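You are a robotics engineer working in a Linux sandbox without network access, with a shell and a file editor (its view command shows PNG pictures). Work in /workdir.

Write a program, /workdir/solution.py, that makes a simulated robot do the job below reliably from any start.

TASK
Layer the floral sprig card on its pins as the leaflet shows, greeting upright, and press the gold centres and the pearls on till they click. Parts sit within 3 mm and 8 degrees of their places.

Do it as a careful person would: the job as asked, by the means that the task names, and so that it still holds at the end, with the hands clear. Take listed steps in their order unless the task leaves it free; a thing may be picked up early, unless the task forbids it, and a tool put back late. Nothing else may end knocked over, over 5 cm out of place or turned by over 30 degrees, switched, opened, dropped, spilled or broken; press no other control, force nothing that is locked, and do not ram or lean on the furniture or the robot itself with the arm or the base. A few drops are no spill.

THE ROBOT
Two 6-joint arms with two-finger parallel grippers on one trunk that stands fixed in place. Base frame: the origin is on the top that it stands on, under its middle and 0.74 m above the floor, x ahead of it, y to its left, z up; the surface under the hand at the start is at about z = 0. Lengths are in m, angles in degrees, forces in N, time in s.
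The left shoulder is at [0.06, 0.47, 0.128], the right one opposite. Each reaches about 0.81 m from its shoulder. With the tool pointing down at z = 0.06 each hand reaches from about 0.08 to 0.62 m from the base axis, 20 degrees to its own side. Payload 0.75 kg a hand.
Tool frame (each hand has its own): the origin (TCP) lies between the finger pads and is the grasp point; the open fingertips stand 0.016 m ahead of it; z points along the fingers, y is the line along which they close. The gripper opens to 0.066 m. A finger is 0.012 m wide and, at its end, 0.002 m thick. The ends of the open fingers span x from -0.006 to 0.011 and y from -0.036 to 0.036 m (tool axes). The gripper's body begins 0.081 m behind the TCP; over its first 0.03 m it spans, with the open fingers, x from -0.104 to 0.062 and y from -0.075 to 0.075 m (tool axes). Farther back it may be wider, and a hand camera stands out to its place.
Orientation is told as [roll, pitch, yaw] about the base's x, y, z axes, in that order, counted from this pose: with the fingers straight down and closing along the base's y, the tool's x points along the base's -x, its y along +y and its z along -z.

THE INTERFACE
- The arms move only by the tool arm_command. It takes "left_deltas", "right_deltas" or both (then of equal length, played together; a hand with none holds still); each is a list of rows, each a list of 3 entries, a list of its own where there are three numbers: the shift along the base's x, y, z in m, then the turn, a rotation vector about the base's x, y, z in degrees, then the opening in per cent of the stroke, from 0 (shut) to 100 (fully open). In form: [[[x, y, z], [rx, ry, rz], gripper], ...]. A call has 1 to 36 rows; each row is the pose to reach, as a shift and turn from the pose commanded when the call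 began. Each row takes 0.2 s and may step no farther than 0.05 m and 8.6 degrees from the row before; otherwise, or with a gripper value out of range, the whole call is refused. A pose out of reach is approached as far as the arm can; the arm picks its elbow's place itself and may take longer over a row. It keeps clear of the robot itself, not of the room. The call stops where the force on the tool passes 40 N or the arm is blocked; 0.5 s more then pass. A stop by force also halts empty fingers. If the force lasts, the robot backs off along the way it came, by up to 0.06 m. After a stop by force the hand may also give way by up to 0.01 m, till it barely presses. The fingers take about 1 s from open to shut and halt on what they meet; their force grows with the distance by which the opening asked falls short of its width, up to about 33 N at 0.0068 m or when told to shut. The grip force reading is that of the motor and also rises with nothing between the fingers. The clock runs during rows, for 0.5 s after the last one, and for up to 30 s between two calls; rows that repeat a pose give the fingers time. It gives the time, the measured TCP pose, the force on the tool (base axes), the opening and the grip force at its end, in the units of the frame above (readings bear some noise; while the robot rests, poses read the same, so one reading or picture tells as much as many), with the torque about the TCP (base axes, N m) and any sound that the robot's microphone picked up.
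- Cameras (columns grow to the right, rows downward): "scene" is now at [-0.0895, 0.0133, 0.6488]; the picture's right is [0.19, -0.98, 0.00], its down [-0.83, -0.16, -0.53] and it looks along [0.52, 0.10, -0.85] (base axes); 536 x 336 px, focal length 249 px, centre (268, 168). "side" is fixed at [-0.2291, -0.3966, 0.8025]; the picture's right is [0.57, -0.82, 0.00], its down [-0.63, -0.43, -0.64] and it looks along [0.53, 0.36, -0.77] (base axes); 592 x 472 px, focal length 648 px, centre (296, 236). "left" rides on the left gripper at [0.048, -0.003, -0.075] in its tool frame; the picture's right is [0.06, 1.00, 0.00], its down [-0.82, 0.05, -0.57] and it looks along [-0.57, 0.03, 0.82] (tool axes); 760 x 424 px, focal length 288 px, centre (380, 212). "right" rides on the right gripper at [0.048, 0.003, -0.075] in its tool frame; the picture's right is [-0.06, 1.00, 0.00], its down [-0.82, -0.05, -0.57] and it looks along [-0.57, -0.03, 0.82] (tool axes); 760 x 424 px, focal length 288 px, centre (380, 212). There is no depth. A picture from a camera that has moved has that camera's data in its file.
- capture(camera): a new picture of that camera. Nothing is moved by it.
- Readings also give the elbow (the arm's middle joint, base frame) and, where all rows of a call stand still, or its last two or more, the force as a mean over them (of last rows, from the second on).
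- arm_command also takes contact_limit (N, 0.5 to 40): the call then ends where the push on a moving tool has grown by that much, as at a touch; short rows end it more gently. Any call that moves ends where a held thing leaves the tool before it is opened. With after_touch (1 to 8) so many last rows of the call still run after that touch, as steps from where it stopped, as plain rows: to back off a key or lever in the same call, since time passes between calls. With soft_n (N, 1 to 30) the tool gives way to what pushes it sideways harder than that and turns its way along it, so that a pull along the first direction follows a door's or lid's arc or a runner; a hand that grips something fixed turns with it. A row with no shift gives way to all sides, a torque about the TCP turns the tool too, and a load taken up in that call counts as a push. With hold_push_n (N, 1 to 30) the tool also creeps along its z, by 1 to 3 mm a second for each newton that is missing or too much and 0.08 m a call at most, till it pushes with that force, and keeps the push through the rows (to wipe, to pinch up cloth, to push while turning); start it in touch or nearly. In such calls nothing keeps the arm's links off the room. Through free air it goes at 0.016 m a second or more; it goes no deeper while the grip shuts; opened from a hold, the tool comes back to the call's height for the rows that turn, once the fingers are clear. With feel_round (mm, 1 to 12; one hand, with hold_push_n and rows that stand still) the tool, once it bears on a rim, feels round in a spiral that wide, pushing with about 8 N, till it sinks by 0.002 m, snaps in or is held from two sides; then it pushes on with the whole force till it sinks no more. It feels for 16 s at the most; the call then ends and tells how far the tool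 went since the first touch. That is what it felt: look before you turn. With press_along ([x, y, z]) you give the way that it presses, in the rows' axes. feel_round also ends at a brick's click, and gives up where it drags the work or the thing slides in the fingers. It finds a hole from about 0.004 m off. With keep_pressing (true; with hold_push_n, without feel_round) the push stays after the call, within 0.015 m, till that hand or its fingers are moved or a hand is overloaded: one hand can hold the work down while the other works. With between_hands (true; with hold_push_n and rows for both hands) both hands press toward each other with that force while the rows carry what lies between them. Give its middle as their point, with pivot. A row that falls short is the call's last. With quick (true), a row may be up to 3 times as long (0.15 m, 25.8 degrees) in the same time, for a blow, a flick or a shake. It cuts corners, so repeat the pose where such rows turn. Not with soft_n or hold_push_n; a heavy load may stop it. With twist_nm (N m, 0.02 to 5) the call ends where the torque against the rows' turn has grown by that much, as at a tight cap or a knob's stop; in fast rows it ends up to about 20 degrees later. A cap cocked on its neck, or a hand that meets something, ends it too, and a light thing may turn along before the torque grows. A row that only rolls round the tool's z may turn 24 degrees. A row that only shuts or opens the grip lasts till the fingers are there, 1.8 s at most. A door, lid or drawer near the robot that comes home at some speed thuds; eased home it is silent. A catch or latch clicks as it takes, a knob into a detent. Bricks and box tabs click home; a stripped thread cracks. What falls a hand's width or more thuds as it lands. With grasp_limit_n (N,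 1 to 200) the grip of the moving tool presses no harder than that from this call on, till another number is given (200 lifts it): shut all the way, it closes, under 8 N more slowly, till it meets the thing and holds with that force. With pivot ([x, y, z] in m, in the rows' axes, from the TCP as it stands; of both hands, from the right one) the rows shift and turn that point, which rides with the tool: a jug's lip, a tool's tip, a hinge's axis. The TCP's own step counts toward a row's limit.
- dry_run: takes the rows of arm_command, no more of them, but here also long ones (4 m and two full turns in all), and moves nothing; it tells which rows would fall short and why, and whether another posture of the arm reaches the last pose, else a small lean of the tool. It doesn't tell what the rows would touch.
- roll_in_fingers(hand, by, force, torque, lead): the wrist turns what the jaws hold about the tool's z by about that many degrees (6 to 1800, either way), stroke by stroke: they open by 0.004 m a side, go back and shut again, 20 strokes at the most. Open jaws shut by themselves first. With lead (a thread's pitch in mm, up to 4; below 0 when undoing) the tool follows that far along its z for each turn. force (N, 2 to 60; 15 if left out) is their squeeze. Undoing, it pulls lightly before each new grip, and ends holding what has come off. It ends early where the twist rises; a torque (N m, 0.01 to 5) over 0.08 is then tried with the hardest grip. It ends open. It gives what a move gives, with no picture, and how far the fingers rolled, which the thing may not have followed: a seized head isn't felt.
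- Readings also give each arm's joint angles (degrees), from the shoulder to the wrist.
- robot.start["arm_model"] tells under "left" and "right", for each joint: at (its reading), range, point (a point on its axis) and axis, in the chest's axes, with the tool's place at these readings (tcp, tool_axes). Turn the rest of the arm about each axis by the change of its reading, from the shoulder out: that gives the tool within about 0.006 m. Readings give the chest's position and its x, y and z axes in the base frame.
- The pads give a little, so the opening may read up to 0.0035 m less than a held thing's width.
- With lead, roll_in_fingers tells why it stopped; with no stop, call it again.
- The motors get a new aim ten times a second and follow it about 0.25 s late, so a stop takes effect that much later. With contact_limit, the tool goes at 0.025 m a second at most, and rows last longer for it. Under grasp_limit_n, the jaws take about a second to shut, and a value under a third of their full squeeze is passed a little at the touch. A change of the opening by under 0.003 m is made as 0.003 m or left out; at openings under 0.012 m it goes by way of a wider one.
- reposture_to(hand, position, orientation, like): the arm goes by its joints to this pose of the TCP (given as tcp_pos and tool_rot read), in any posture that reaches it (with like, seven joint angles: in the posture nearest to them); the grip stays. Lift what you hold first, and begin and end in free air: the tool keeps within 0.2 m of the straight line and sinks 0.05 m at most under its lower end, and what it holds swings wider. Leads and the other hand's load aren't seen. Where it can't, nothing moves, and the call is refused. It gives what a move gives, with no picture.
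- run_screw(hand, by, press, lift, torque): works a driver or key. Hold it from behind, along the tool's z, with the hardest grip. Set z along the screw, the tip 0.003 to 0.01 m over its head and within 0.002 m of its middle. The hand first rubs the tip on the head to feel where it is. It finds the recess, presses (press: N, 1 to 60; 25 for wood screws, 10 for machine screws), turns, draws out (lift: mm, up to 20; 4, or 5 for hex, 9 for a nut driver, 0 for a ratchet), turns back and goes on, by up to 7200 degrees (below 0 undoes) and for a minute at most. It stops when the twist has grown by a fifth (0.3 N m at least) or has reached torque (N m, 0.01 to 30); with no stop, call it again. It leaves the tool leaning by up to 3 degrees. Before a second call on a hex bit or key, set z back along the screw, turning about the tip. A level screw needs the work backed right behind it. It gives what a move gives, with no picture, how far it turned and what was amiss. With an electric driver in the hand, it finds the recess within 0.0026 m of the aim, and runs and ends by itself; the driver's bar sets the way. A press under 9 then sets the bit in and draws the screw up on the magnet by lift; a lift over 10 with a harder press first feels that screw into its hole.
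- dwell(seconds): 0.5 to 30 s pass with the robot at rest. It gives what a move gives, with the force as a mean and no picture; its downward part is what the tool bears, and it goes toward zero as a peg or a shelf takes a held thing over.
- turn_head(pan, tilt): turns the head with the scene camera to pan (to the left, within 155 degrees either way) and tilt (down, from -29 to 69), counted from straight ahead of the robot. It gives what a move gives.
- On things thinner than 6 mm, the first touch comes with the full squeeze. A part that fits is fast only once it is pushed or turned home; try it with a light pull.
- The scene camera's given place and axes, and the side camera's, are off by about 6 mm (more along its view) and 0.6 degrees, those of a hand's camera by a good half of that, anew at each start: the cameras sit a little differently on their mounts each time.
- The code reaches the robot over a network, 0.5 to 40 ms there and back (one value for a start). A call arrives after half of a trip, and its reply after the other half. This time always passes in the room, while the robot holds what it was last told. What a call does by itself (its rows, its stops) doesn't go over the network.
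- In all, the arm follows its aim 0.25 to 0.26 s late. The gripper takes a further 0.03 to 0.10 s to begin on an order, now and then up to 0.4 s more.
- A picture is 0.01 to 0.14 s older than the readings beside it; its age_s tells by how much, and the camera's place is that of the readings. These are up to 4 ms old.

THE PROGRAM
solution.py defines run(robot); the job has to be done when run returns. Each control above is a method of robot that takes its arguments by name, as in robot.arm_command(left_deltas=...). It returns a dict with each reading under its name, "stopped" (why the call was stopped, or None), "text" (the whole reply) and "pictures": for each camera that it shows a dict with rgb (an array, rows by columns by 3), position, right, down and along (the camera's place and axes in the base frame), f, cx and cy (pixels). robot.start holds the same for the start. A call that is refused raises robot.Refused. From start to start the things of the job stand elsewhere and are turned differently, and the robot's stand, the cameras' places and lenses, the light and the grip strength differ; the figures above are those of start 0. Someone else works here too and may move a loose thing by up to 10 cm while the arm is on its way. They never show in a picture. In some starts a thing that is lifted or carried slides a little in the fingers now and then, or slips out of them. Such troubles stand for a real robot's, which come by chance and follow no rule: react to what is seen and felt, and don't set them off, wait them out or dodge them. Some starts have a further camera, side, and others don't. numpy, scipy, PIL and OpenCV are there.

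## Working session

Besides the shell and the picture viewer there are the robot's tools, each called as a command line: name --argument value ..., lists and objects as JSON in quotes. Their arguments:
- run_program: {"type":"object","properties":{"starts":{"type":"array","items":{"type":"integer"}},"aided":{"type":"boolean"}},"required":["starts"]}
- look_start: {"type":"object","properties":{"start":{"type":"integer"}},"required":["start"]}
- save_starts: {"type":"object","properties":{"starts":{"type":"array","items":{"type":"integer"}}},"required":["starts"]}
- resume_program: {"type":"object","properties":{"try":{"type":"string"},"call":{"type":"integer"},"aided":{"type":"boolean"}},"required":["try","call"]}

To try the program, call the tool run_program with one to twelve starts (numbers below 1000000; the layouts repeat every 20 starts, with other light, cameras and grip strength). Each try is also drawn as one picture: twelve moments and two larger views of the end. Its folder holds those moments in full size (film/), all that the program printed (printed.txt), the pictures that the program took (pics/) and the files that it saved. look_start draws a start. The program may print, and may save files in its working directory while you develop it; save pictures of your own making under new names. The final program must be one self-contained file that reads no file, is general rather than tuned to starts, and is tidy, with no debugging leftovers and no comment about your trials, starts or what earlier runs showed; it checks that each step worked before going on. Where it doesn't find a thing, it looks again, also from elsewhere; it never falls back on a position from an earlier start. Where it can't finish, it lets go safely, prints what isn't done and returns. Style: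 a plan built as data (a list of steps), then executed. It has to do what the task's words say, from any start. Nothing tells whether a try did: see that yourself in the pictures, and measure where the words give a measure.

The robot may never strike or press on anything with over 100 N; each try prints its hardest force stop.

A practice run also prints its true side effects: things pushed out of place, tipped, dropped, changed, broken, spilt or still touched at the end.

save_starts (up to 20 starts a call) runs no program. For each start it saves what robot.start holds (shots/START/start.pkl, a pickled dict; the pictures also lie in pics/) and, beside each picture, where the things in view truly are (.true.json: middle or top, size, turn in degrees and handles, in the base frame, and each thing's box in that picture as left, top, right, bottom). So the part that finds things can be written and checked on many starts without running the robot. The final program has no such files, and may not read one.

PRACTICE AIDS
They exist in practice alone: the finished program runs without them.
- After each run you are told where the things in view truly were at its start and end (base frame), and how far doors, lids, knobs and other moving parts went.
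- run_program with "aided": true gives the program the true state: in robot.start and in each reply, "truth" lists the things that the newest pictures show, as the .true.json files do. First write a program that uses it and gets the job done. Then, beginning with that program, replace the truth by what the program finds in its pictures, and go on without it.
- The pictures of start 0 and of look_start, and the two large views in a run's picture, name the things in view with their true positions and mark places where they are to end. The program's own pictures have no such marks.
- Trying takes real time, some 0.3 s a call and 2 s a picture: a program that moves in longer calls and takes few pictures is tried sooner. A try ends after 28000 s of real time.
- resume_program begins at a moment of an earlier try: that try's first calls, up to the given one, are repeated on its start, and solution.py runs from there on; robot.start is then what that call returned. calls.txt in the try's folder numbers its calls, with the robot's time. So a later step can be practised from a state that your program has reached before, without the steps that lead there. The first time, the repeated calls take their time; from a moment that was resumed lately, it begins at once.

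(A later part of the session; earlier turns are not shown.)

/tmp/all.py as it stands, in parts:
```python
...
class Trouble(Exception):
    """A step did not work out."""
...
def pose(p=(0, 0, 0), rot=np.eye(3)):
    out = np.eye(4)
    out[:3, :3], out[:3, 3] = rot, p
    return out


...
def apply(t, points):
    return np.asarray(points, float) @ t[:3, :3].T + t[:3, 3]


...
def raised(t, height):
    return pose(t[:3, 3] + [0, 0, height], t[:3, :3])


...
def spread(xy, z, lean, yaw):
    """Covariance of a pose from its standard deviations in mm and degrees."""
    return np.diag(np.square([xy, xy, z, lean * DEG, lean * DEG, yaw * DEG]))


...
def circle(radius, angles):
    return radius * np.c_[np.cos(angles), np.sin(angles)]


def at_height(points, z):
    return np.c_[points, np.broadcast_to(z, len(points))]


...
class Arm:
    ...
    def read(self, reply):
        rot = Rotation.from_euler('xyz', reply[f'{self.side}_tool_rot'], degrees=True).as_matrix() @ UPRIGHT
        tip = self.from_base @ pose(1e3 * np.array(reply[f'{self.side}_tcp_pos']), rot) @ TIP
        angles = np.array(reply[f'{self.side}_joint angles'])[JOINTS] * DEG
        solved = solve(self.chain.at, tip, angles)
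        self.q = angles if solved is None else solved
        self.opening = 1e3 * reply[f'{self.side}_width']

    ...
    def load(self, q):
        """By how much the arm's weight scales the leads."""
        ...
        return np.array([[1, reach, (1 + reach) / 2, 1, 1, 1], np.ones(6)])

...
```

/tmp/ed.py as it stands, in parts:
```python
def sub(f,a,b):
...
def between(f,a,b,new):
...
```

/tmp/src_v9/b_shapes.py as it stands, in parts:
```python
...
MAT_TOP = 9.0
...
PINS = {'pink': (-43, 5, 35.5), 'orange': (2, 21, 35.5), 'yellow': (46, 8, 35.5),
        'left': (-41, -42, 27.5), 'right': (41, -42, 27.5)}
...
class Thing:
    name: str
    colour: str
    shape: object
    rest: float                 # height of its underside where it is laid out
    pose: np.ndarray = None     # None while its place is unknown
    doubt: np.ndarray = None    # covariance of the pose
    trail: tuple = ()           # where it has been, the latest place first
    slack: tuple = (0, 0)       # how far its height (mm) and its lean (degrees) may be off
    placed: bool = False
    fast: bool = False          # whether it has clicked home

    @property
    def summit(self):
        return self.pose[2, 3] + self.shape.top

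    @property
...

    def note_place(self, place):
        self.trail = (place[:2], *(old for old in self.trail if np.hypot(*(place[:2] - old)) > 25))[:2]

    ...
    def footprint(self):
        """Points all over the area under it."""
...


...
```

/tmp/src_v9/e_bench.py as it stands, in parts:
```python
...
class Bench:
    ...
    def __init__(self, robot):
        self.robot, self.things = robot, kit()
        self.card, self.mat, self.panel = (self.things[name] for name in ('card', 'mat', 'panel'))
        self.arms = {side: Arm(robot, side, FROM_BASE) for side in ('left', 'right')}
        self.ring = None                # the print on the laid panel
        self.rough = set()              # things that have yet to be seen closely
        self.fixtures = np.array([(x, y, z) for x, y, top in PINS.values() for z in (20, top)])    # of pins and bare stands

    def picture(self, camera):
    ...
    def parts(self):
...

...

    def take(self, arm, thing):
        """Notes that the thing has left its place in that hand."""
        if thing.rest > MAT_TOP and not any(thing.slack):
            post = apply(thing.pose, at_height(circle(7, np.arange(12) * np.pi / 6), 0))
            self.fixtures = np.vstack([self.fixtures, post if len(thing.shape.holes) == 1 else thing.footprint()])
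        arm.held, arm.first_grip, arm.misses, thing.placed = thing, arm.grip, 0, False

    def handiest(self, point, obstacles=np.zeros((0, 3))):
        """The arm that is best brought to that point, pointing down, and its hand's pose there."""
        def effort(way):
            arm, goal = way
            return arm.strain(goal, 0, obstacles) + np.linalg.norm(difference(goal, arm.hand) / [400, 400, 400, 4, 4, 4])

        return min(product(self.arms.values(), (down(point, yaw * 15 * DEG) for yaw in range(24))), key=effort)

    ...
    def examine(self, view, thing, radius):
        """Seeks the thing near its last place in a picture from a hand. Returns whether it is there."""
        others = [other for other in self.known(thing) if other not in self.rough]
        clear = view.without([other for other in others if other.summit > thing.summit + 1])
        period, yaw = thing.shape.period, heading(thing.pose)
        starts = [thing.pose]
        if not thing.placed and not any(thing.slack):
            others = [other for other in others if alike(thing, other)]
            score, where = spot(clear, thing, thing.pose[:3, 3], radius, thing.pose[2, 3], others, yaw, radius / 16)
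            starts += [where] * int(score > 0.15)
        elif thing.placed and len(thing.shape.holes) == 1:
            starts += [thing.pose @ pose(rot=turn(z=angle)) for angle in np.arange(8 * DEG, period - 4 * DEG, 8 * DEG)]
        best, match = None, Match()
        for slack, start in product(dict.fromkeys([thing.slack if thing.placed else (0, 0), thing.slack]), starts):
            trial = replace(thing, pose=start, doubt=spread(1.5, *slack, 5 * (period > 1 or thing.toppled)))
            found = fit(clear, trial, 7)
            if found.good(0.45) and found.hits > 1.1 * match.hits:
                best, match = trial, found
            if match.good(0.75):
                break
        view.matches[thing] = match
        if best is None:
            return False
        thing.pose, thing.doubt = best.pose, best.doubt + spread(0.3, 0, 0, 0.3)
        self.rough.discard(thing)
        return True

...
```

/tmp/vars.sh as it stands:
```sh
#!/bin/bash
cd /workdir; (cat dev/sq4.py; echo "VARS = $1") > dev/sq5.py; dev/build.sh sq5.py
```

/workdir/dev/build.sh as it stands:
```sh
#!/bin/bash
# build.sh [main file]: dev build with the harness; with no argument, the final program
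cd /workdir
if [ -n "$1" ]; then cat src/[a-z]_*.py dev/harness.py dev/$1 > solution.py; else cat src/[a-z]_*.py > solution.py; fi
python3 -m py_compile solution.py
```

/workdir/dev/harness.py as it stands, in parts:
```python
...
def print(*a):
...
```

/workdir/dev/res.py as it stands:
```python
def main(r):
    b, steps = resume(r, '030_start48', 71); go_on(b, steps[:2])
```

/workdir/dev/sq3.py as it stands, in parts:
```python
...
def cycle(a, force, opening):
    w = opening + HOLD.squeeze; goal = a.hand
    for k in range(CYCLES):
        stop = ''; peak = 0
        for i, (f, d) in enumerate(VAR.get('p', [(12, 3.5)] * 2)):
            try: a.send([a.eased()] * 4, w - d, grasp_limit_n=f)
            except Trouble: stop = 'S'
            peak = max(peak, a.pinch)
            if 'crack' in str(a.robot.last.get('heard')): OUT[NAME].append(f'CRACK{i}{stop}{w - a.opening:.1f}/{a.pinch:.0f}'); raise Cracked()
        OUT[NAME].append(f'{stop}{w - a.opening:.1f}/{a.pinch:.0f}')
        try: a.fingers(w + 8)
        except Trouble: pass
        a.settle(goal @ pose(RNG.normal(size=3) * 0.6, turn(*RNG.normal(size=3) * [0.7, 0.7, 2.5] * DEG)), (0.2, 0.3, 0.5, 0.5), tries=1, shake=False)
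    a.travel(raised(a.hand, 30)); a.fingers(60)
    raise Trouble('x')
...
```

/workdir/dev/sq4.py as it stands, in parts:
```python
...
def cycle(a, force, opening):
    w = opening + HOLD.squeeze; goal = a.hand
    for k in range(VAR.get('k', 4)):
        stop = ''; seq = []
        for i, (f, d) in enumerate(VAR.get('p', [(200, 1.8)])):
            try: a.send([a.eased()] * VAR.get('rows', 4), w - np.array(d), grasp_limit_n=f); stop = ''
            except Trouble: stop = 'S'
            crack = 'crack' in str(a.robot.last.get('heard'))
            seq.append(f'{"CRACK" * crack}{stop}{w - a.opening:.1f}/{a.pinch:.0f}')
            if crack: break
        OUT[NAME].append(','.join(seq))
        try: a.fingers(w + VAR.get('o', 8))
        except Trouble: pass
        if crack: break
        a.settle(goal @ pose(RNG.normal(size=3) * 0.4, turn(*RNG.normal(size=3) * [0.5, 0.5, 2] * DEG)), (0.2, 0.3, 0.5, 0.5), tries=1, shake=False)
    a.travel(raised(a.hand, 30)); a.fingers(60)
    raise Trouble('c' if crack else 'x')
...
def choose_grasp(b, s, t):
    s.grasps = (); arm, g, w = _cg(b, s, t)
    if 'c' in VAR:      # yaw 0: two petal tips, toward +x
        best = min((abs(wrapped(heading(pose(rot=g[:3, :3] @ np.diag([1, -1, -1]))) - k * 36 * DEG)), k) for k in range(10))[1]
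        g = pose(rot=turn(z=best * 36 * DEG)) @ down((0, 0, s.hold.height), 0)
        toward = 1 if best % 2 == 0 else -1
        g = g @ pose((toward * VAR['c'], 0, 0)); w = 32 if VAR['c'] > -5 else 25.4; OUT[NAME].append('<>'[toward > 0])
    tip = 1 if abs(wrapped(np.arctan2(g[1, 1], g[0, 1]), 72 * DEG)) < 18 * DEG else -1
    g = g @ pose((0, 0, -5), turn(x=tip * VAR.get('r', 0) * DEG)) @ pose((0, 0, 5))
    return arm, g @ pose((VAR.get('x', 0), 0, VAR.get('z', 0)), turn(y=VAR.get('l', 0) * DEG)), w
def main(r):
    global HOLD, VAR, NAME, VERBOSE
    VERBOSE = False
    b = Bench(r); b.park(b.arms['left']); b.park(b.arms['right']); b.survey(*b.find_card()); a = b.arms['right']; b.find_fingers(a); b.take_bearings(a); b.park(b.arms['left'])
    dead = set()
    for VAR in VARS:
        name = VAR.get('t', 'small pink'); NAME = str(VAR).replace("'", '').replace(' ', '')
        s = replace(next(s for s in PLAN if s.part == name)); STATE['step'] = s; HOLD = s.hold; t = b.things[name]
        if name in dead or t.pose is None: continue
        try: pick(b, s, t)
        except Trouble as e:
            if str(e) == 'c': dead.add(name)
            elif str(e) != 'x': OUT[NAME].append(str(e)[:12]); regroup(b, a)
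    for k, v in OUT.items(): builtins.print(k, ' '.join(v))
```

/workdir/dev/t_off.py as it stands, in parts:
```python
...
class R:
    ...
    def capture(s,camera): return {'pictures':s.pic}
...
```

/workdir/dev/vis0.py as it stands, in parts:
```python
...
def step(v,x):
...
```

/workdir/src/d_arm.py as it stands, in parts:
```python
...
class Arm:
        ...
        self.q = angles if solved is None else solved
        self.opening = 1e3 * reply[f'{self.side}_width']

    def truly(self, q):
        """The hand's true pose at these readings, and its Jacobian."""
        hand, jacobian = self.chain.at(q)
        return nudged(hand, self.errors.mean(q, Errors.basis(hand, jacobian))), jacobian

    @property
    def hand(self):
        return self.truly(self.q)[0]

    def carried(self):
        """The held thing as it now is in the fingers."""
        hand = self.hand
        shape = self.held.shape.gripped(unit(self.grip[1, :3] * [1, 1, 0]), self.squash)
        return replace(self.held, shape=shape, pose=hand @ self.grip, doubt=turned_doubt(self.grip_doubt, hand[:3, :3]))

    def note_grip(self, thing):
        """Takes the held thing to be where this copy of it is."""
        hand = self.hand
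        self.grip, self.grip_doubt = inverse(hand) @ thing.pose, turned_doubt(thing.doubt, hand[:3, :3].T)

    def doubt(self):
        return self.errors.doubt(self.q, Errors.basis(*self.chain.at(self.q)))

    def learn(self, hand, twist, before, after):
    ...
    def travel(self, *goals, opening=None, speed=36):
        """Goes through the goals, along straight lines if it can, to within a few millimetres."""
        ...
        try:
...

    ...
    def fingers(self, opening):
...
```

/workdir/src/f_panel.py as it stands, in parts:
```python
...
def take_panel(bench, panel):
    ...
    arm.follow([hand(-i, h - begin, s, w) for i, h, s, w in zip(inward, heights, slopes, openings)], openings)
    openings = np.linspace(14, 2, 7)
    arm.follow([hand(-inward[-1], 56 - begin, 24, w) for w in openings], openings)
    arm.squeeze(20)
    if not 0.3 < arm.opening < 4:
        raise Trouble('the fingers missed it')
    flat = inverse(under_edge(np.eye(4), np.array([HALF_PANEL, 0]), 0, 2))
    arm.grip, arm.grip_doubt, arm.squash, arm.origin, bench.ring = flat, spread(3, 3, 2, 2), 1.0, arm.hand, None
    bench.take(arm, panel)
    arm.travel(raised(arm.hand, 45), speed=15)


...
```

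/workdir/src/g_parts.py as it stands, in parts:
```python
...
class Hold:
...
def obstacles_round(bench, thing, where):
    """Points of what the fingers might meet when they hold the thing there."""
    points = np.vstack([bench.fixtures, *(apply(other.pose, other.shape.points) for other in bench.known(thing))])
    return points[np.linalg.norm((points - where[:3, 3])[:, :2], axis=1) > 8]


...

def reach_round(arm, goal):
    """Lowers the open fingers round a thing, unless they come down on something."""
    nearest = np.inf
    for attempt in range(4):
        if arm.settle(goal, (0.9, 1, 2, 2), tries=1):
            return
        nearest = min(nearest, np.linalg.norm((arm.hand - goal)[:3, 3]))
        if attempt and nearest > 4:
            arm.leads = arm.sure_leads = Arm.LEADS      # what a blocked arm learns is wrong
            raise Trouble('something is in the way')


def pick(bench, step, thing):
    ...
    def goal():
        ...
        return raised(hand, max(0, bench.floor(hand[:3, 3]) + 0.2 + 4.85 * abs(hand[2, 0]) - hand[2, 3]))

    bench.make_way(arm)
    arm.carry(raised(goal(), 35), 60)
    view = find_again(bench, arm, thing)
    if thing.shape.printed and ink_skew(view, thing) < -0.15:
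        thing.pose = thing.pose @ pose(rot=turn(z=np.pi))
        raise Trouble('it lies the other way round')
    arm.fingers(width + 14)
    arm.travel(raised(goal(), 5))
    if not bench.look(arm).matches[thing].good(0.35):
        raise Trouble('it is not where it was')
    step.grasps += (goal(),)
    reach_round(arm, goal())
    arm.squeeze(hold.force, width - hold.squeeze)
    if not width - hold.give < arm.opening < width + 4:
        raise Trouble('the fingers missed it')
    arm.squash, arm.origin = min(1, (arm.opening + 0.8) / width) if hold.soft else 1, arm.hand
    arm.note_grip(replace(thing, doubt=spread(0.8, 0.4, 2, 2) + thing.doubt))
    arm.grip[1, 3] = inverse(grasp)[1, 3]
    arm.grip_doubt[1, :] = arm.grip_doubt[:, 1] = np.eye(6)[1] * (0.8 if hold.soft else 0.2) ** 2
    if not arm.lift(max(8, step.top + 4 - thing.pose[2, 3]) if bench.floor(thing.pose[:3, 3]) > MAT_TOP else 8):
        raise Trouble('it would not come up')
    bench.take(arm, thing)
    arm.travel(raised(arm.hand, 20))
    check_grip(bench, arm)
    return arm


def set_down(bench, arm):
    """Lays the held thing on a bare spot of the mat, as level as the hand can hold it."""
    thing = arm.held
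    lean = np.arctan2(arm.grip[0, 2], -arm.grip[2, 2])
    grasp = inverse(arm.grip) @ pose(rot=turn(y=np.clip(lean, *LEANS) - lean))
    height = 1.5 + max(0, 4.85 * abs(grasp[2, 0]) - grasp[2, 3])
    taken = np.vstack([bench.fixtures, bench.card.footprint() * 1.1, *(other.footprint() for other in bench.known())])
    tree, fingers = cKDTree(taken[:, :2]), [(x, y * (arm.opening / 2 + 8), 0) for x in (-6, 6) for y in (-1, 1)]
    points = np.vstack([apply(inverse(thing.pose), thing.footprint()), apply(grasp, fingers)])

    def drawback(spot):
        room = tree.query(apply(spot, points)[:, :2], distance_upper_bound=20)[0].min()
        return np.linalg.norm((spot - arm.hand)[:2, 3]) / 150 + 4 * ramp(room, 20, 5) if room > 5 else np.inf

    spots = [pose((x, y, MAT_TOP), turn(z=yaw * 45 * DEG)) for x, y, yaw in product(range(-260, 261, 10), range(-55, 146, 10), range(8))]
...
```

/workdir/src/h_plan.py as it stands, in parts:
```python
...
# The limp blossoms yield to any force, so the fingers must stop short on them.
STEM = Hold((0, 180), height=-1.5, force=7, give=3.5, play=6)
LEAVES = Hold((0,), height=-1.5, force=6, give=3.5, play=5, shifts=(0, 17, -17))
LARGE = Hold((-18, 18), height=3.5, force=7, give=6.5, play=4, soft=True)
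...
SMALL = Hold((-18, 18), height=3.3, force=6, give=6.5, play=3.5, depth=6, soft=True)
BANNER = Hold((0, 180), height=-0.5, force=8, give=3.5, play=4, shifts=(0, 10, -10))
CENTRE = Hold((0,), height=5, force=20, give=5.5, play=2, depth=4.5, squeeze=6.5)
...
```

View /workdir/v/s.png

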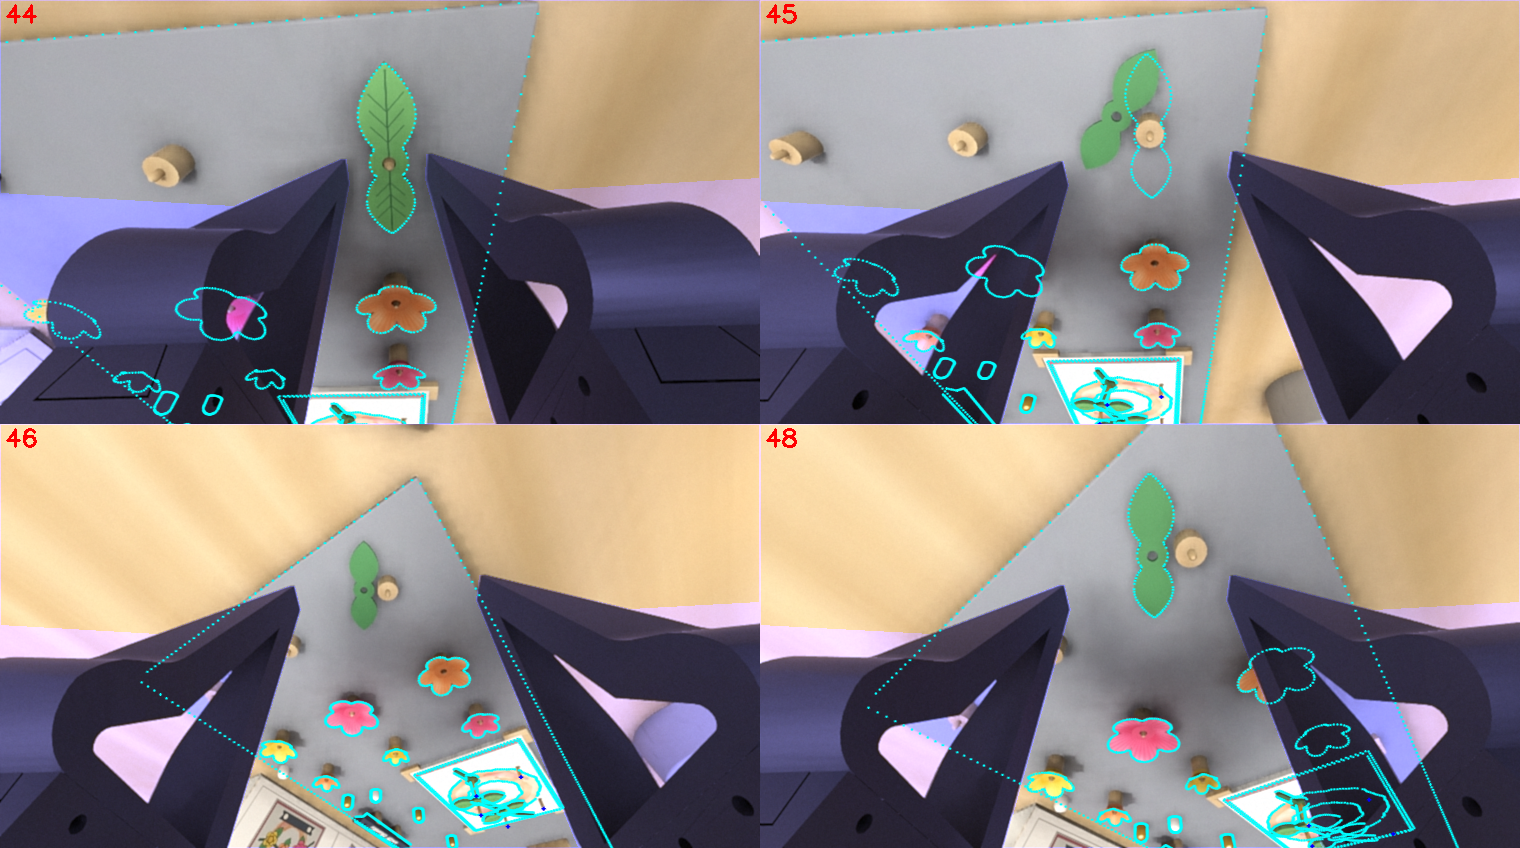

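```bash
cd /workdir; python3 - <<'E'
import glob,re,collections,numpy as np
for name,pat in (('old','runs/0[23][0-9]_start*'),('new','runs/052_start*')):
    v=collections.defaultdict(list)
    for d in sorted(glob.glob(pat)):
        try: L=open(d+'/log.txt').read().split('\n')
        except: continue
        cur=None
        for l in L:
            m=re.match(r' grasp ([a-z ]+?)( \d)? (left|right) at \[(.*?)\]',l)
            if m: cur=m.group(1); z=float(m.group(4).split()[2])
            m=re.match(r'  squeezed \((.*?)\) opening ([\d.]+) pinch ([-\d.]+)',l)
            if m and cur in('leaves','stem','banner') and z>20: v[cur].append(float(m.group(2)))
    for k,x in v.items(): print(name,k,len(x),np.sort(x)[:6],np.max(x))
E
echo; for r in 028 029 030 038 052; do grep -h -E "^[a-z][a-z A-Z()]*: " runs/${r}_start*/log.txt | grep -v ": done" | sed -E 's/ \([a-z]+ pin\)//; s/stopped in row [0-9]+ //' | cut -c1-100; done | sort | uniq -c | sort -rn | head -40; ls runs | grep -c -E "^(028|029|030|038|052)"
python3 - <<'E'
import pickle,numpy as np
np.set_printoptions(precision=1,suppress=True)
looks,moves=pickle.load(open('/workdir/runs/052_start53/data.pkl','rb'))
for m in moves:
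    if 170<=m[0]<=180: print(m[0],m[2],m[8][:3,3],m[9],round(m[10],1))
E
sed -n 172,179p runs/052_start53/calls.txt
```

```text
old stem 30 [13.6 13.7 13.7 13.8 13.8 13.8] 14.1
old leaves 81 [13.6 13.8 13.8 13.8 13.8 13.9] 14.2
old banner 30 [17.3 17.4 17.4 17.4 17.4 17.4] 23.9
new stem 12 [13.8 13.8 13.9 13.9 13.9 14. ] 14.1
new leaves 36 [12.9 13.8 13.8 13.8 13.9 13.9] 14.2
new banner 11 [17.4 17.4 17.4 17.4 17.4 17.4] 17.6

     14 pearl: something is in the way
     14 pearl: it is out of reach
     14 panel: it is not where it was
     12 leaves: the fingers missed it
     10 pearl: it is not where it was
      9 pearl: it would not come up
      9 banner: the fingers missed it
      6 small pink: it was not found
      6 leaves: staged
      6 large pink: it is not in the fingers
      5 centre: it is not where it was
      4 panel: it missed its pin
      3 stem: staged
      3 pearl: the left arm cannot reach [111. 127.  59.]
      3 pearl: it has to be taken anew
      3 leaves: the right arm was stopped: (right hand): the force on the tool passed its limit at 49 N (the
      3 large pink: staged
      3 centre: it has to be taken anew
      2 stem: it was not found
      2 stem: it missed its pins
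      2 small pink: staged
      2 small pink: it is not in the fingers
      2 pearl: the left arm cannot reach [110. 126.  62.]
      2 pearl: the left arm cannot reach [107. 126.  62.]
      2 pearl: it missed its pins
      2 leaves: the right arm was stopped: (right hand): the force on the tool passed its limit at 58 N (the
      2 leaves: the right arm was stopped: (right hand): the force on the tool passed its limit at 48 N (the
      2 leaves: it was not found
      2 leaves: it is not where it was
      2 leaves: it is not in the fingers
      2 large yellow: staged
      2 large pink: the left arm was stopped: (left hand): the held thing left the tool; the commanded pose 
      2 large pink: it was not found
      2 large orange: staged
      2 large orange: it was not found
      2 large orange: it has to be taken anew
      2 centre: it missed its pins
      2 banner: something is in the way
      2 banner: it has to be taken anew
      1 stem: it has to be taken anew
52
170 4 [293.  -39.6  25.6] [-1.9  0.1  5.7] 29.0
172 5 [294.9 -40.1  20.5] [-0.6 -0.9  3.9] 29.0
173 5 [294.5 -40.2  20. ] [ 0.7 -1.6 -0.8] 29.0
174 4 [295.  -40.2  20. ] [-0.6 -0.4  3.7] 13.5
175 4 [295.  -40.4  20. ] [-2.4  0.1  0.4] 12.9
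176 4 [295.  -40.4  20. ] [-2.4  0.7  0.1] 12.9
178 3 [295.4 -38.5  25.4] [-3.4  2.7 -3.7] 14.5
179 2 [296.5 -38.9  32.4] [-1.9  1.  -3.9] 14.5
180 2 [295.2 -36.9  38.8] [-0.9  1.5 -6.6] 14.5
172 250.7 s arm_command
173 252.3 s arm_command
174 253.6 s arm_command
175 255.0 s arm_command
176 256.3 s arm_command
177 258.2 s arm_command
178 259.3 s arm_command
179 260.5 s arm_commandgrep: runs/028_start*/log.txt: No such file or directory
```

```bash
cd /workdir; cat dev/res.sh; cat > solution.py <<'E'
def run(robot):
    r = robot.capture(camera='right')
    print(robot.start['right_width'])
E
```

```text
#!/bin/bash
# res.sh RUN CALL [number of steps]
cd /workdir; echo "def main(r):
    b, steps = resume(r, '$1', $2); go_on(b, steps[:${3:-99}])" > dev/res.py; dev/build.sh res.py
```

resume_program --try "052_start53" --call 176

```text
start 53: the program ran to its end; ended at 256 s after 1 calls; force stops 0; side effects: sprig board is still touched; sprig leaves2 is still touched; picture: runs/053_start53/film.png
truly, at the start (base frame, m): inked panel middle [0.198, 0.22, 0.024], turned -90.0 degrees; sprig stem middle [0.325, 0.223, 0.023], turned -90.0 degrees; leaf pair middle [0.343, -0.305, 0.022], turned -90.0 degrees; large pink blossom middle [0.255, -0.227, 0.026], turned -90.0 degrees; small pink blossom middle [0.167, -0.156, 0.025], turned -90.0 degrees; leaf pair middle [0.255, -0.305, 0.022], turned -90.0 degrees; large orange blossom middle [0.167, -0.227, 0.026], turned -90.0 degrees; small orange blossom middle [0.343, -0.156, 0.025], turned -90.0 degrees; leaf pair middle [0.167, -0.305, 0.022], turned -90.0 degrees; large yellow blossom middle [0.343, -0.227, 0.026], turned -90.0 degrees; small yellow blossom middle [0.255, -0.156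, 0.025], turned -90.0 degrees; greeting banner middle [0.366, -0.01, 0.025], turned -90.0 degrees; gold flower centre middle [0.31, 0.09, 0.016], turned -90.0 degrees; gold flower centre middle [0.367, -0.088, 0.016], turned 81.0 degrees; gold flower centre middle [0.31, -0.01, 0.016], turned -90.0 degrees; white pearl middle [0.386, -0.18, 0.015], turned 102.0 degrees
truly, at the end (base frame, m): inked panel middle [0.207, -0.01, 0.015], turned -90.0 degrees; sprig stem middle [0.208, -0.01, 0.018], turned -90.0 degrees; leaf pair middle [0.212, 0.032, 0.02], turned -160.0 degrees; large pink blossom middle [0.255, -0.227, 0.026], turned -90.0 degrees; small pink blossom middle [0.167, -0.156, 0.025], turned -90.0 degrees; leaf pair middle [0.228, -0.013, 0.02], turned 173.0 degrees; large orange blossom middle [0.167, -0.227, 0.026], turned -90.0 degrees; small orange blossom middle [0.343, -0.156, 0.025], turned -90.0 degrees; leaf pair middle [0.166, -0.306, 0.025], turned -98.0 degrees; large yellow blossom middle [0.343, -0.227, 0.026], turned -90.0 degrees; small yellow blossom middle [0.255, -0.156, 0.025], turned -90.0 degrees; greeting banner middle [0.366, -0.01, 0.025], turned -90.0 degrees; gold flower centre middle [0.31, 0.09, 0.016], turned -90.0 degrees; gold flower centre middle [0.367, -0.088, 0.016], turned 81.0 degrees; gold flower centre middle [0.31, -0.01, 0.016], turned -90.0 degrees; white pearl middle [0.386, -0.18, 0.015], turned 102.0 degrees
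0.0129
```

```bash
cd /workdir; ls runs/053_start53/pics | tail -3; python3 -c "
import cv2,glob
f=sorted(glob.glob('runs/053_start53/pics/*right*.png'))[-1]; im=cv2.imread(f)[40:300,240:540]; cv2.imwrite('v/s.png',cv2.resize(im,None,fx=2.5,fy=2.5,interpolation=cv2.INTER_CUBIC))"
```

```text
209_right.json
209_right.png
```

View /workdir/v/s.png

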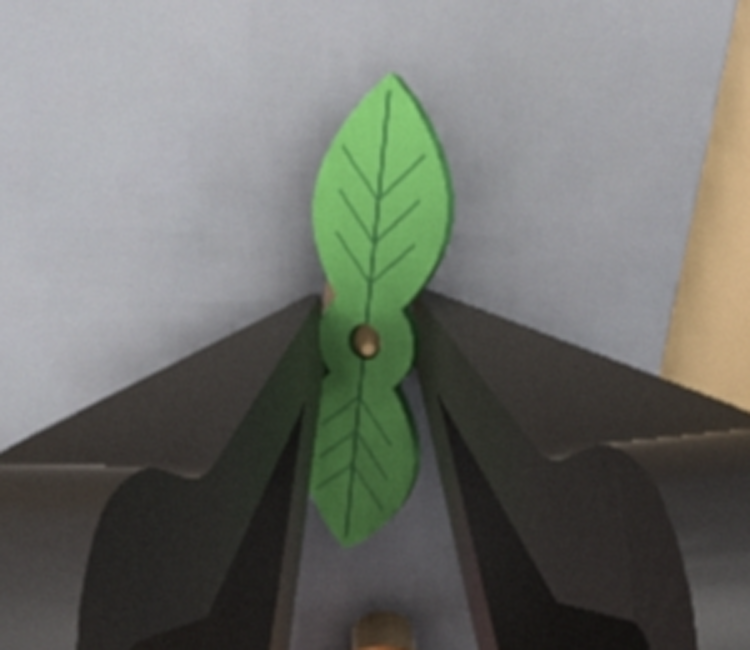

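```bash
cd /workdir; python3 - <<'E'
s=open('dev/sq4.py').read()
s=s.replace("w = opening + HOLD.squeeze","w = WIDTH[0]").replace("RNG = ","WIDTH = [0]\nRNG = ").replace("    tip = 1 if","    WIDTH[0] = w\n    tip = 1 if")
s=s.replace("OUT[NAME].append(','.join(seq))","OUT[NAME].append(','.join(seq) if crack or stop or w - a.opening > VAR.get('q', -9) else '.')")
s=s.replace("' '.join(v))","' '.join(v).replace('. ', '.'))").replace("size=3) * 0.4","size=3) * 0.6")
s=s.replace("NAME = str(VAR).replace(\"'\", '').replace(' ', '')","NAME = VAR.get('n') or str(VAR).replace(\"'\", '').replace(' ', '')")
s=s.replace("t = b.things[name]","t = b.things[name + ' 1' * (name == 'leaves')]")
open('dev/sq4.py','w').write(s)
E
/tmp/vars.sh "[dict(t='leaves', n=f'{d} {z}', p=[(6,d),(6,d)], z=z, k=10, q=0.3, o=14) for _ in (0,1) for d,z in ((4.5,0),(99,0),(4.5,-1.5),(4.5,1.5))]"
```

```text
(no output)
```

run_program --starts '[53,37,40,65]'

```text
start 53: the program ran to its end; ended at 499 s after 401 calls; force stops 0; side effects: none; picture: runs/054_start53/film.png
truly, at the start (base frame, m): inked panel middle [0.198, 0.22, 0.024], turned -90.0 degrees; sprig stem middle [0.325, 0.223, 0.023], turned -90.0 degrees; leaf pair middle [0.343, -0.305, 0.022], turned -90.0 degrees; large pink blossom middle [0.255, -0.227, 0.026], turned -90.0 degrees; small pink blossom middle [0.167, -0.156, 0.025], turned -90.0 degrees; leaf pair middle [0.255, -0.305, 0.022], turned -90.0 degrees; large orange blossom middle [0.167, -0.227, 0.026], turned -90.0 degrees; small orange blossom middle [0.343, -0.156, 0.025], turned -90.0 degrees; leaf pair middle [0.167, -0.305, 0.022], turned -90.0 degrees; large yellow blossom middle [0.343, -0.227, 0.026], turned -90.0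 degrees; small yellow blossom middle [0.255, -0.156, 0.025], turned -90.0 degrees; greeting banner middle [0.366, -0.01, 0.025], turned -90.0 degrees; gold flower centre middle [0.31, 0.09, 0.016], turned -90.0 degrees; gold flower centre middle [0.367, -0.088, 0.016], turned 81.0 degrees; gold flower centre middle [0.31, -0.01, 0.016], turned -90.0 degrees; white pearl middle [0.386, -0.18, 0.015], turned 102.0 degrees
truly, at the end (base frame, m): inked panel middle [0.198, 0.22, 0.024], turned -90.0 degrees; sprig stem middle [0.325, 0.222, 0.023], turned -90.0 degrees; leaf pair middle [0.342, -0.305, 0.022], turned -90.0 degrees; large pink blossom middle [0.254, -0.227, 0.026], turned -90.0 degrees; small pink blossom middle [0.166, -0.156, 0.025], turned -90.0 degrees; leaf pair middle [0.254, -0.305, 0.022], turned -90.0 degrees; large orange blossom middle [0.166, -0.227, 0.026], turned -90.0 degrees; small orange blossom middle [0.342, -0.156, 0.025], turned -90.0 degrees; leaf pair middle [0.166, -0.304, 0.022], turned -120.0 degrees; large yellow blossom middle [0.342, -0.227, 0.026], turned -90.0 degrees; small yellow blossom middle [0.254, -0.156, 0.025], turned -90.0 degrees; greeting banner middle [0.365, -0.01, 0.025], turned -90.0 degrees; gold flower centre middle [0.31, 0.09, 0.016], turned -90.0 degrees; gold flower centre middle [0.366, -0.088, 0.016], turned 81.0 degrees; gold flower centre middle [0.309, -0.01, 0.016], turned -90.0 degrees; white pearl middle [0.385, -0.18, 0.015], turned 102.0 degrees
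4.5 0 ....................
99 0 ....................
4.5 -1.5 ....................
4.5 1.5 ....................
calls 401 pics 20 real 1024 cpu 6

start 37: the program ran to its end; ended at 479 s after 403 calls; force stops 0; side effects: none; picture: runs/054_start37/film.png
truly, at the start (base frame, m): inked panel middle [0.198, 0.22, 0.024], turned -90.0 degrees; sprig stem middle [0.325, 0.223, 0.023], turned -90.0 degrees; leaf pair middle [0.343, -0.305, 0.022], turned -90.0 degrees; large pink blossom middle [0.255, -0.227, 0.026], turned -90.0 degrees; small pink blossom middle [0.167, -0.156, 0.025], turned -90.0 degrees; leaf pair middle [0.255, -0.305, 0.022], turned -90.0 degrees; large orange blossom middle [0.167, -0.227, 0.026], turned -90.0 degrees; small orange blossom middle [0.343, -0.156, 0.025], turned -90.0 degrees; leaf pair middle [0.167, -0.305, 0.022], turned -90.0 degrees; large yellow blossom middle [0.343, -0.227, 0.026], turned -90.0 degrees; small yellow blossom middle [0.255, -0.156, 0.025], turned -90.0 degrees; greeting banner middle [0.366, -0.01, 0.025], turned -90.0 degrees; gold flower centre middle [0.31, 0.09, 0.016], turned -90.0 degrees; gold flower centre middle [0.38, -0.086, 0.016], turned -4.0 degrees; gold flower centre middle [0.384, 0.116, 0.016], turned 64.0 degrees; white pearl middle [0.364, 0.061, 0.015], turned -107.0 degrees
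truly, at the end (base frame, m): inked panel middle [0.197, 0.22, 0.024], turned -90.0 degrees; sprig stem middle [0.324, 0.222, 0.023], turned -90.0 degrees; leaf pair middle [0.34, -0.305, 0.022], turned -90.0 degrees; large pink blossom middle [0.252, -0.227, 0.026], turned -90.0 degrees; small pink blossom middle [0.165, -0.156, 0.025], turned -90.0 degrees; leaf pair middle [0.252, -0.305, 0.022], turned -90.0 degrees; large orange blossom middle [0.164, -0.227, 0.026], turned -90.0 degrees; small orange blossom middle [0.341, -0.156, 0.025], turned -90.0 degrees; leaf pair middle [0.163, -0.305, 0.022], turned -96.0 degrees; large yellow blossom middle [0.341, -0.227, 0.026], turned -90.0 degrees; small yellow blossom middle [0.253, -0.156, 0.025], turned -90.0 degrees; greeting banner middle [0.364, -0.011, 0.025], turned -90.0 degrees; gold flower centre middle [0.309, 0.09, 0.016], turned -90.0 degrees; gold flower centre middle [0.378, -0.087, 0.016], turned -4.0 degrees; gold flower centre middle [0.383, 0.115, 0.016], turned 64.0 degrees; white pearl middle [0.363, 0.06, 0.015], turned -107.0 degrees
4.5 0 ....................
99 0 ....................
4.5 -1.5 ....................
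4.5 1.5 ....................
calls 403 pics 20 real 1117 cpu 6

start 40: the program ran to its end; ended at 491 s after 404 calls; force stops 0; side effects: none; picture: runs/054_start40/film.png
truly, at the start (base frame, m): inked panel middle [0.198, 0.22, 0.024], turned -90.0 degrees; sprig stem middle [0.325, 0.223, 0.023], turned -90.0 degrees; leaf pair middle [0.343, -0.305, 0.022], turned -90.0 degrees; large pink blossom middle [0.255, -0.227, 0.026], turned -90.0 degrees; small pink blossom middle [0.167, -0.156, 0.025], turned -90.0 degrees; leaf pair middle [0.255, -0.305, 0.022], turned -90.0 degrees; large orange blossom middle [0.167, -0.227, 0.026], turned -90.0 degrees; small orange blossom middle [0.343, -0.156, 0.025], turned -90.0 degrees; leaf pair middle [0.167, -0.305, 0.022], turned -90.0 degrees; large yellow blossom middle [0.343, -0.227, 0.026], turned -90.0 degrees; small yellow blossom middle [0.255, -0.156, 0.025], turned -90.0 degrees; greeting banner middle [0.366, -0.01, 0.025], turned -90.0 degrees; gold flower centre middle [0.355, -0.097, 0.016], turned 70.0 degrees; gold flower centre middle [0.387, -0.114, 0.016], turned -179.0 degrees; gold flower centre middle [0.31, -0.01, 0.016], turned -90.0 degrees; white pearl middle [0.38, 0.124, 0.015], turned 123.0 degrees
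truly, at the end (base frame, m): inked panel middle [0.197, 0.22, 0.024], turned -90.0 degrees; sprig stem middle [0.324, 0.223, 0.023], turned -90.0 degrees; leaf pair middle [0.344, -0.305, 0.022], turned -91.0 degrees; large pink blossom middle [0.256, -0.228, 0.026], turned -92.0 degrees; small pink blossom middle [0.168, -0.157, 0.025], turned -90.0 degrees; leaf pair middle [0.256, -0.306, 0.022], turned -91.0 degrees; large orange blossom middle [0.167, -0.228, 0.026], turned -90.0 degrees; small orange blossom middle [0.343, -0.156, 0.025], turned -89.0 degrees; leaf pair middle [0.167, -0.305, 0.022], turned -118.0 degrees; large yellow blossom middle [0.343, -0.228, 0.026], turned -93.0 degrees; small yellow blossom middle [0.256, -0.157, 0.025], turned -86.0 degrees; greeting banner middle [0.365, -0.01, 0.025], turned -90.0 degrees; gold flower centre middle [0.355, -0.097, 0.016], turned 71.0 degrees; gold flower centre middle [0.386, -0.114, 0.016], turned -178.0 degrees; gold flower centre middle [0.309, -0.01, 0.016], turned -89.0 degrees; white pearl middle [0.38, 0.124, 0.015], turned 123.0 degrees
4.5 0 ....................
99 0 ....................
4.5 -1.5 ...................-0.0/6,S6.0/0
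4.5 1.5 ....................
calls 404 pics 20 real 1017 cpu 6

start 65: the program ran to its end; ended at 499 s after 405 calls; force stops 0; side effects: none; picture: runs/054_start65/film.png
truly, at the start (base frame, m): inked panel middle [0.298, 0.22, 0.024], turned -90.0 degrees; sprig stem middle [0.425, 0.223, 0.023], turned -90.0 degrees; leaf pair middle [0.443, -0.305, 0.022], turned -90.0 degrees; large pink blossom middle [0.355, -0.227, 0.026], turned -90.0 degrees; small pink blossom middle [0.267, -0.156, 0.025], turned -90.0 degrees; leaf pair middle [0.355, -0.305, 0.022], turned -90.0 degrees; large orange blossom middle [0.267, -0.227, 0.026], turned -90.0 degrees; small orange blossom middle [0.443, -0.156, 0.025], turned -90.0 degrees; leaf pair middle [0.267, -0.305, 0.022], turned -90.0 degrees; large yellow blossom middle [0.443, -0.227, 0.026], turned -90.0 degrees; small yellow blossom middle [0.355, -0.156, 0.025], turned -90.0 degrees; greeting banner middle [0.466, -0.01, 0.025], turned -90.0 degrees; gold flower centre middle [0.476, 0.102, 0.016], turned 167.0 degrees; gold flower centre middle [0.41, 0.04, 0.016], turned -90.0 degrees; gold flower centre middle [0.41, -0.01, 0.016], turned -90.0 degrees; white pearl middle [0.471, -0.108, 0.015], turned 172.0 degrees
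truly, at the end (base frame, m): inked panel middle [0.298, 0.22, 0.024], turned -90.0 degrees; sprig stem middle [0.425, 0.223, 0.023], turned -90.0 degrees; leaf pair middle [0.442, -0.305, 0.022], turned -90.0 degrees; large pink blossom middle [0.354, -0.227, 0.026], turned -90.0 degrees; small pink blossom middle [0.266, -0.156, 0.025], turned -90.0 degrees; leaf pair middle [0.354, -0.305, 0.022], turned -90.0 degrees; large orange blossom middle [0.266, -0.227, 0.026], turned -90.0 degrees; small orange blossom middle [0.442, -0.156, 0.025], turned -90.0 degrees; leaf pair middle [0.265, -0.304, 0.022], turned -97.0 degrees; large yellow blossom middle [0.442, -0.227, 0.026], turned -90.0 degrees; small yellow blossom middle [0.354, -0.156, 0.025], turned -90.0 degrees; greeting banner middle [0.465, -0.01, 0.025], turned -90.0 degrees; gold flower centre middle [0.475, 0.102, 0.016], turned 167.0 degrees; gold flower centre middle [0.409, 0.04, 0.016], turned -90.0 degrees; gold flower centre middle [0.409, -0.01, 0.016], turned -90.0 degrees; white pearl middle [0.47, -0.108, 0.015], turned 171.0 degrees
4.5 0 ....................
99 0 ....................
4.5 -1.5 ....................
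4.5 1.5 ....................
calls 405 pics 20 real 976 cpu 8
```

```bash
cd /workdir; grep -n "fixtures" src/* dev/*.py | grep -v "^dev/old" | cut -c1-170; python3 - <<'E'
exec(open('/tmp/ed.py').read())
sub('src/b_shapes.py', """    trail: tuple = ()           # where it has been, the latest place first
""", """    stand: np.ndarray = None    # points on top of the stand that it was laid out on
    trail: tuple = ()           # where it has been, the latest place first
""")
sub('src/b_shapes.py', """    def note_place(self, place):
""", """    @property
    def on_stand(self):
        return self.rest > MAT_TOP and not self.placed and self.pose is not None and abs(self.pose[2, 3] - self.rest) < 0.1

    def note_stand(self):
        if self.on_stand:
            post = apply(self.pose, at_height(circle(7, np.arange(12) * np.pi / 6), 0))
            self.stand = post if len(self.shape.holes) == 1 else self.footprint()

    def note_place(self, place):
""")
sub('src/e_bench.py', """        self.fixtures = np.array([(x, y, z) for x, y, top in PINS.values() for z in (20, top)])    # of pins and bare stands
""", "")
between('src/e_bench.py', "    def take(self, arm, thing):", "    def handiest(", '''    def fixtures(self, besides=None):
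        """Points of the pins and of the stands, but for the one that a thing still lies on."""
        pins = [(x, y, z) for x, y, top in PINS.values() for z in (20, top)]
        stands = [thing.stand for thing in self.parts() if thing.stand is not None and not (thing is besides and thing.on_stand)]
        return np.vstack([pins, *stands])

''')
sub('src/e_bench.py', """        thing.pose, thing.doubt = best.pose, best.doubt + spread(0.3, 0, 0, 0.3)
""", """        thing.pose, thing.doubt = best.pose, best.doubt + spread(0.3, 0, 0, 0.3)
        thing.note_stand()
""")
sub('src/d_arm.py', """    def carried(self):
""", '''    def take(self, thing):
        """Notes that the thing has left its place in this hand."""
        self.held, self.first_grip, self.misses, thing.placed = thing, self.grip, 0, False

    def carried(self):
''')
sub('src/f_panel.py', "bench.take(arm, panel)", "arm.take(panel)")
sub('src/g_parts.py', "bench.take(arm, thing)", "arm.take(thing)")
sub('src/g_parts.py', "np.vstack([bench.fixtures, *(apply", "np.vstack([bench.fixtures(thing), *(apply")
sub('src/g_parts.py', "np.vstack([bench.fixtures, bench.card", "np.vstack([bench.fixtures(), bench.card")
sub('src/g_parts.py', """    arm.fingers(width + 14)
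    arm.travel(raised(goal(), 5))
""", """    narrowest = width - hold.give - min(len(step.grasps), 3)
    step.grasps += (goal(),)
    arm.fingers(width + 14)
    arm.travel(raised(goal(), 5), speed=18)
""")
sub('src/g_parts.py', """    step.grasps += (goal(),)
    reach_round""", """    reach_round""")
sub('src/g_parts.py', """    if not width - hold.give < arm.opening < width + 4:
        raise Trouble('the fingers missed it')""", """    if not narrowest < arm.opening < width + 4:
        raise Trouble('the fingers missed it, or tipped it')""")
sub('src/h_plan.py', "height=-1.5, force=7, give=3.5", "height=-1.5, force=7, give=0.8")
sub('src/h_plan.py', "height=-1.5, force=6, give=3.5", "height=-1.5, force=6, give=0.5")
sub('src/h_plan.py', "height=-0.5, force=8, give=3.5", "height=-0.5, force=8, give=1.2")
E
grep -h " grasp " runs/052_start*/log.txt | sed -E 's/ grasp ([a-z ]+)( [0-9])? (left|right) .*width/\1/' | sort | uniq -c; cat dev/drop.py; grep -n "Thing(" src/*
```

```text
src/e_bench.py:27:        self.fixtures = np.array([(x, y, z) for x, y, top in PINS.values() for z in (20, top)])    # of pins and bare stands
src/e_bench.py:55:            self.fixtures = np.vstack([self.fixtures, post if len(thing.shape.holes) == 1 else thing.footprint()])
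src/g_parts.py:30:    points = np.vstack([bench.fixtures, *(apply(other.pose, other.shape.points) for other in bench.known(thing))])
src/g_parts.py:132:    taken = np.vstack([bench.fixtures, bench.card.footprint() * 1.1, *(other.footprint() for other in bench.known())])
     11 banner 18.1
     37 centre 12.5
     11 large orange 37.8
     11 large pink 43.5
     11 large yellow 33.2
     50 leaves 13.8
     25 pearl 11.8
     11 small orange 27.2
     11 small pink 31.4
     11 small yellow 23.9
     12 stem 14.2
# staged drops, for practising the recovery
import random
DROP = dict(armed=None, rng=None, done=set())
CHANCE = lambda k: 0 if k == 0 else 0.5
_take = Bench.take
def take(b, arm, thing):
    _take(b, arm, thing); k = STATE['k']
    if k not in DROP['done']:
        DROP['done'].add(k)
        if DROP['rng'].random() < CHANCE(k): DROP['armed'] = [DROP['rng'].choice([0, 1, 1, 2, 3, 4]), DROP['rng'].random()]
Bench.take = take
_send2 = Arm.send
def send(a, orders, openings=None, **k):
    d = DROP['armed']
    if d and a.held:
        if d[0] == 0:
            DROP['armed'] = None; asked = a.asked; orders = list(orders); n = int(d[1] * (len(orders) - 1))
            orders = (orders + orders[-1:] * 3)[:n + 3]
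            _send2(a, orders, [asked] * n + [a.opening + 7] * 3, **k); print('DROP', a.held.name, a.hand[:3, 3].round())
            _send2(a, [a.eased()] * 3, asked); a.adrift = True
            raise Trouble('staged')
        d[0] -= 1
    return _send2(a, orders, openings, **k)
Arm.send = send
def main(r):
    DROP['rng'] = random.Random(str(r.start['left_tcp_pos']) + str(r.start['pictures']['scene']['position'])); real_run(r)
src/b_shapes.py:218:        Thing('card', 'pink', rectangle(85.35, 60.4, 0.3, 0), CARD_TOP),
src/b_shapes.py:219:        Thing('mat', 'grey', rectangle(339.4, 139.5, MAT_TOP, MAT_TOP, 6), 0),
src/b_shapes.py:220:        Thing('panel', 'white', rectangle(82.29, 57.26, 2, 2), 23),
src/b_shapes.py:221:        Thing('banner', 'navy', banner_shape(), 23),
src/b_shapes.py:222:        Thing('large pink', 'pink', blossom_shape(23.3, 9.8, 0.25), 21),
src/b_shapes.py:223:        Thing('large orange', 'orange', blossom_shape(20.2, 9.8, 0.33), 21),
src/b_shapes.py:224:        Thing('large yellow', 'yellow', blossom_shape(17.74, 9.7, 0.40), 21),
src/b_shapes.py:225:        Thing('small pink', 'pink', blossom_shape(16.77, 8.9, 0.37), 21),
src/b_shapes.py:226:        Thing('small orange', 'orange', blossom_shape(14.55, 8.8, 0.54), 21),
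src/b_shapes.py:227:        Thing('small yellow', 'yellow', blossom_shape(12.75, 8.8, 0.68), 21),
src/b_shapes.py:228:        *(Thing(f'leaves {k}', 'green', leaves, 21) for k in (1, 2, 3)),
src/b_shapes.py:229:        Thing('stem', 'green', stem_shape(), 21),
src/b_shapes.py:230:        *(Thing(f'centre {k}', 'gold', centre, MAT_TOP) for k in (1, 2, 3)),
src/b_shapes.py:231:        *(Thing(f'pearl {k}', 'pearl', pearl, MAT_TOP) for k in (1, 2)),
src/c_vision.py:346:    view = view.without(Thing('pin', 'gold', cap_shape(3.5, top, 1), 0, pose((x, y, 1))) for x, y, top in PINS.values())
src/c_vision.py:353:    ring = Thing('ring', 'ink', Ink(*map(np.vstack, zip(*edges))), PANEL_TOP, level, spread(0.15, 0.1, 0.1, 0.15), placed=True)
src/e_bench.py:130:            fingers = Thing('fingers', 'dark', Fingers(arm.opening), 0, np.eye(4), spread(0, 0, 0, 0))
```

```bash
cd /workdir; sed -i 's/^_take = Bench.take/_take = Arm.take/; s/^def take(b, arm, thing):/def take(arm, thing):/; s/_take(b, arm, thing)/_take(arm, thing)/; s/^Bench.take = take/Arm.take = take/' dev/drop.py; for d in runs/0[0-9][0-9]_start*; do f=$d/printed.txt; [ -f $f ] || continue; n=$(wc -l < $d/calls.txt); if [ $n -gt 500 ] && ! grep -q DROP $f; then echo "$(basename $d) $(grep -E '^[a-z][a-z A-Z()]*: ' $f | grep -v ': done' | sed -E 's/ \([a-z]+ pin\)//' | cut -c1-48 | uniq -c | awk '{$1=$1};1' | tr '\n' '|' | cut -c1-200)"; fi; done | awk 'NF>1'; ls -d runs/* | wc -l
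```

```text
024_start25 4 stem: it missed its pins|1 small yellow: it is not on its pins|7 small yellow: it was not found|
025_start25 1 stem: it missed its pins|1 large pink: it missed its pins|1 small orange: it does not show in the fingers|1 banner: it would not come up|
025_start31 2 stem: it missed its pins|1 large pink: it missed its pins|1 large yellow: it missed its pins|1 small orange: it missed its pins|1 centre: it is not where it was|1 centre: it is not on its pin|1 cent
025_start33 1 banner: it missed its pins|1 pearl: it slid in the fingers|2 pearl: it is not on its pin|5 pearl: it is not where it was|
026_start31 2 centre: it missed its pins|1 centre: it slid in the fingers|1 centre: it missed its pins|1 centre: it slid in the fingers|1 centre: it missed its pins|1 centre: it slid in the fingers|1 centre: it m
026_start33 1 centre: it missed its pins|1 centre: it slid in the fingers|1 centre: it missed its pins|1 centre: it slid in the fingers|1 centre: it missed its pins|1 centre: it slid in the fingers|1 centre: it m
027_start22 1 large orange: it missed its pins|1 centre: it does not show in the fingers|2 centre: it was not found|
027_start24 1 centre: it is not where it was|12 pearl: it slid in the fingers|
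027_start27 1 pearl: it slid in the fingers|1 pearl: it missed its pins|1 pearl: it slid in the fingers|1 pearl: it missed its pins|1 pearl: it slid in the fingers|1 pearl: it missed its pins|1 pearl: it slid in 
027_start29 1 centre: it does not show in the fingers|2 centre: it was not found|
027_start31 1 pearl: it is not where it was|2 pearl: it missed its pins|1 pearl: it slid in the fingers|
027_start33 2 panel: it missed its pin|1 centre: it is not where it was|
028_start23 1 centre: it is not where it was|
028_start29 1 pearl: it is not where it was|
028_start34 1 pearl: it is not where it was|
030_start38 1 centre: it missed its pins|
030_start39 1 panel: it missed its pin|1 centre: it is not where it was|1 banner: something is in the way|3 banner: the fingers missed it|
030_start40 1 large pink: it is not in the fingers|
030_start42 1 pearl: it is not where it was|14 pearl: it is out of reach|
030_start44 1 pearl: it is not where it was|1 pearl: something is in the way|3 pearl: it is not where it was|3 pearl: it would not come up|1 pearl: it is not where it was|6 pearl: it would not come up|
030_start45 1 centre: something is in the way|1 centre: it has to be taken anew|1 centre: it missed its pins|1 centre: it has to be taken anew|6 banner: the fingers missed it|1 banner: something is in the way|1 b
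030_start47 1 pearl: it is not where it was|1 pearl: it has to be taken anew|1 pearl: the left arm cannot reach [106. 126. 62.|2 pearl: the left arm cannot reach [107. 126. 62.|1 pearl: the left arm cannot reach 
038_start49 2 pearl: it missed its pins|1 pearl: it has to be taken anew|12 pearl: something is in the way|
038_start51 1 panel: it missed its pin|1 leaves: it missed its pins|
038_start52 1 centre: it is not where it was|
038_start55 1 panel: it missed its pin|
038_start56 1 large pink: the right arm was stopped: stopped i|
038_start57 1 pearl: something is in the way|
038_start67 1 leaves: it sits askew|
052_start37 1 centre: it is not where it was|
052_start49 1 centre: it is not where it was|
052_start58 1 pearl: it is not where it was|
052_start60 1 pearl: it is not where it was|
052_start63 1 stem: it missed its pins|
052_start65 1 centre: it has to be taken anew|
052_start68 1 centre: it is not where it was|1 pearl: it is not where it was|
134bash: runs/009_start0/calls.txt: No such file or directory
bash: [: -gt: unary operator expected
```

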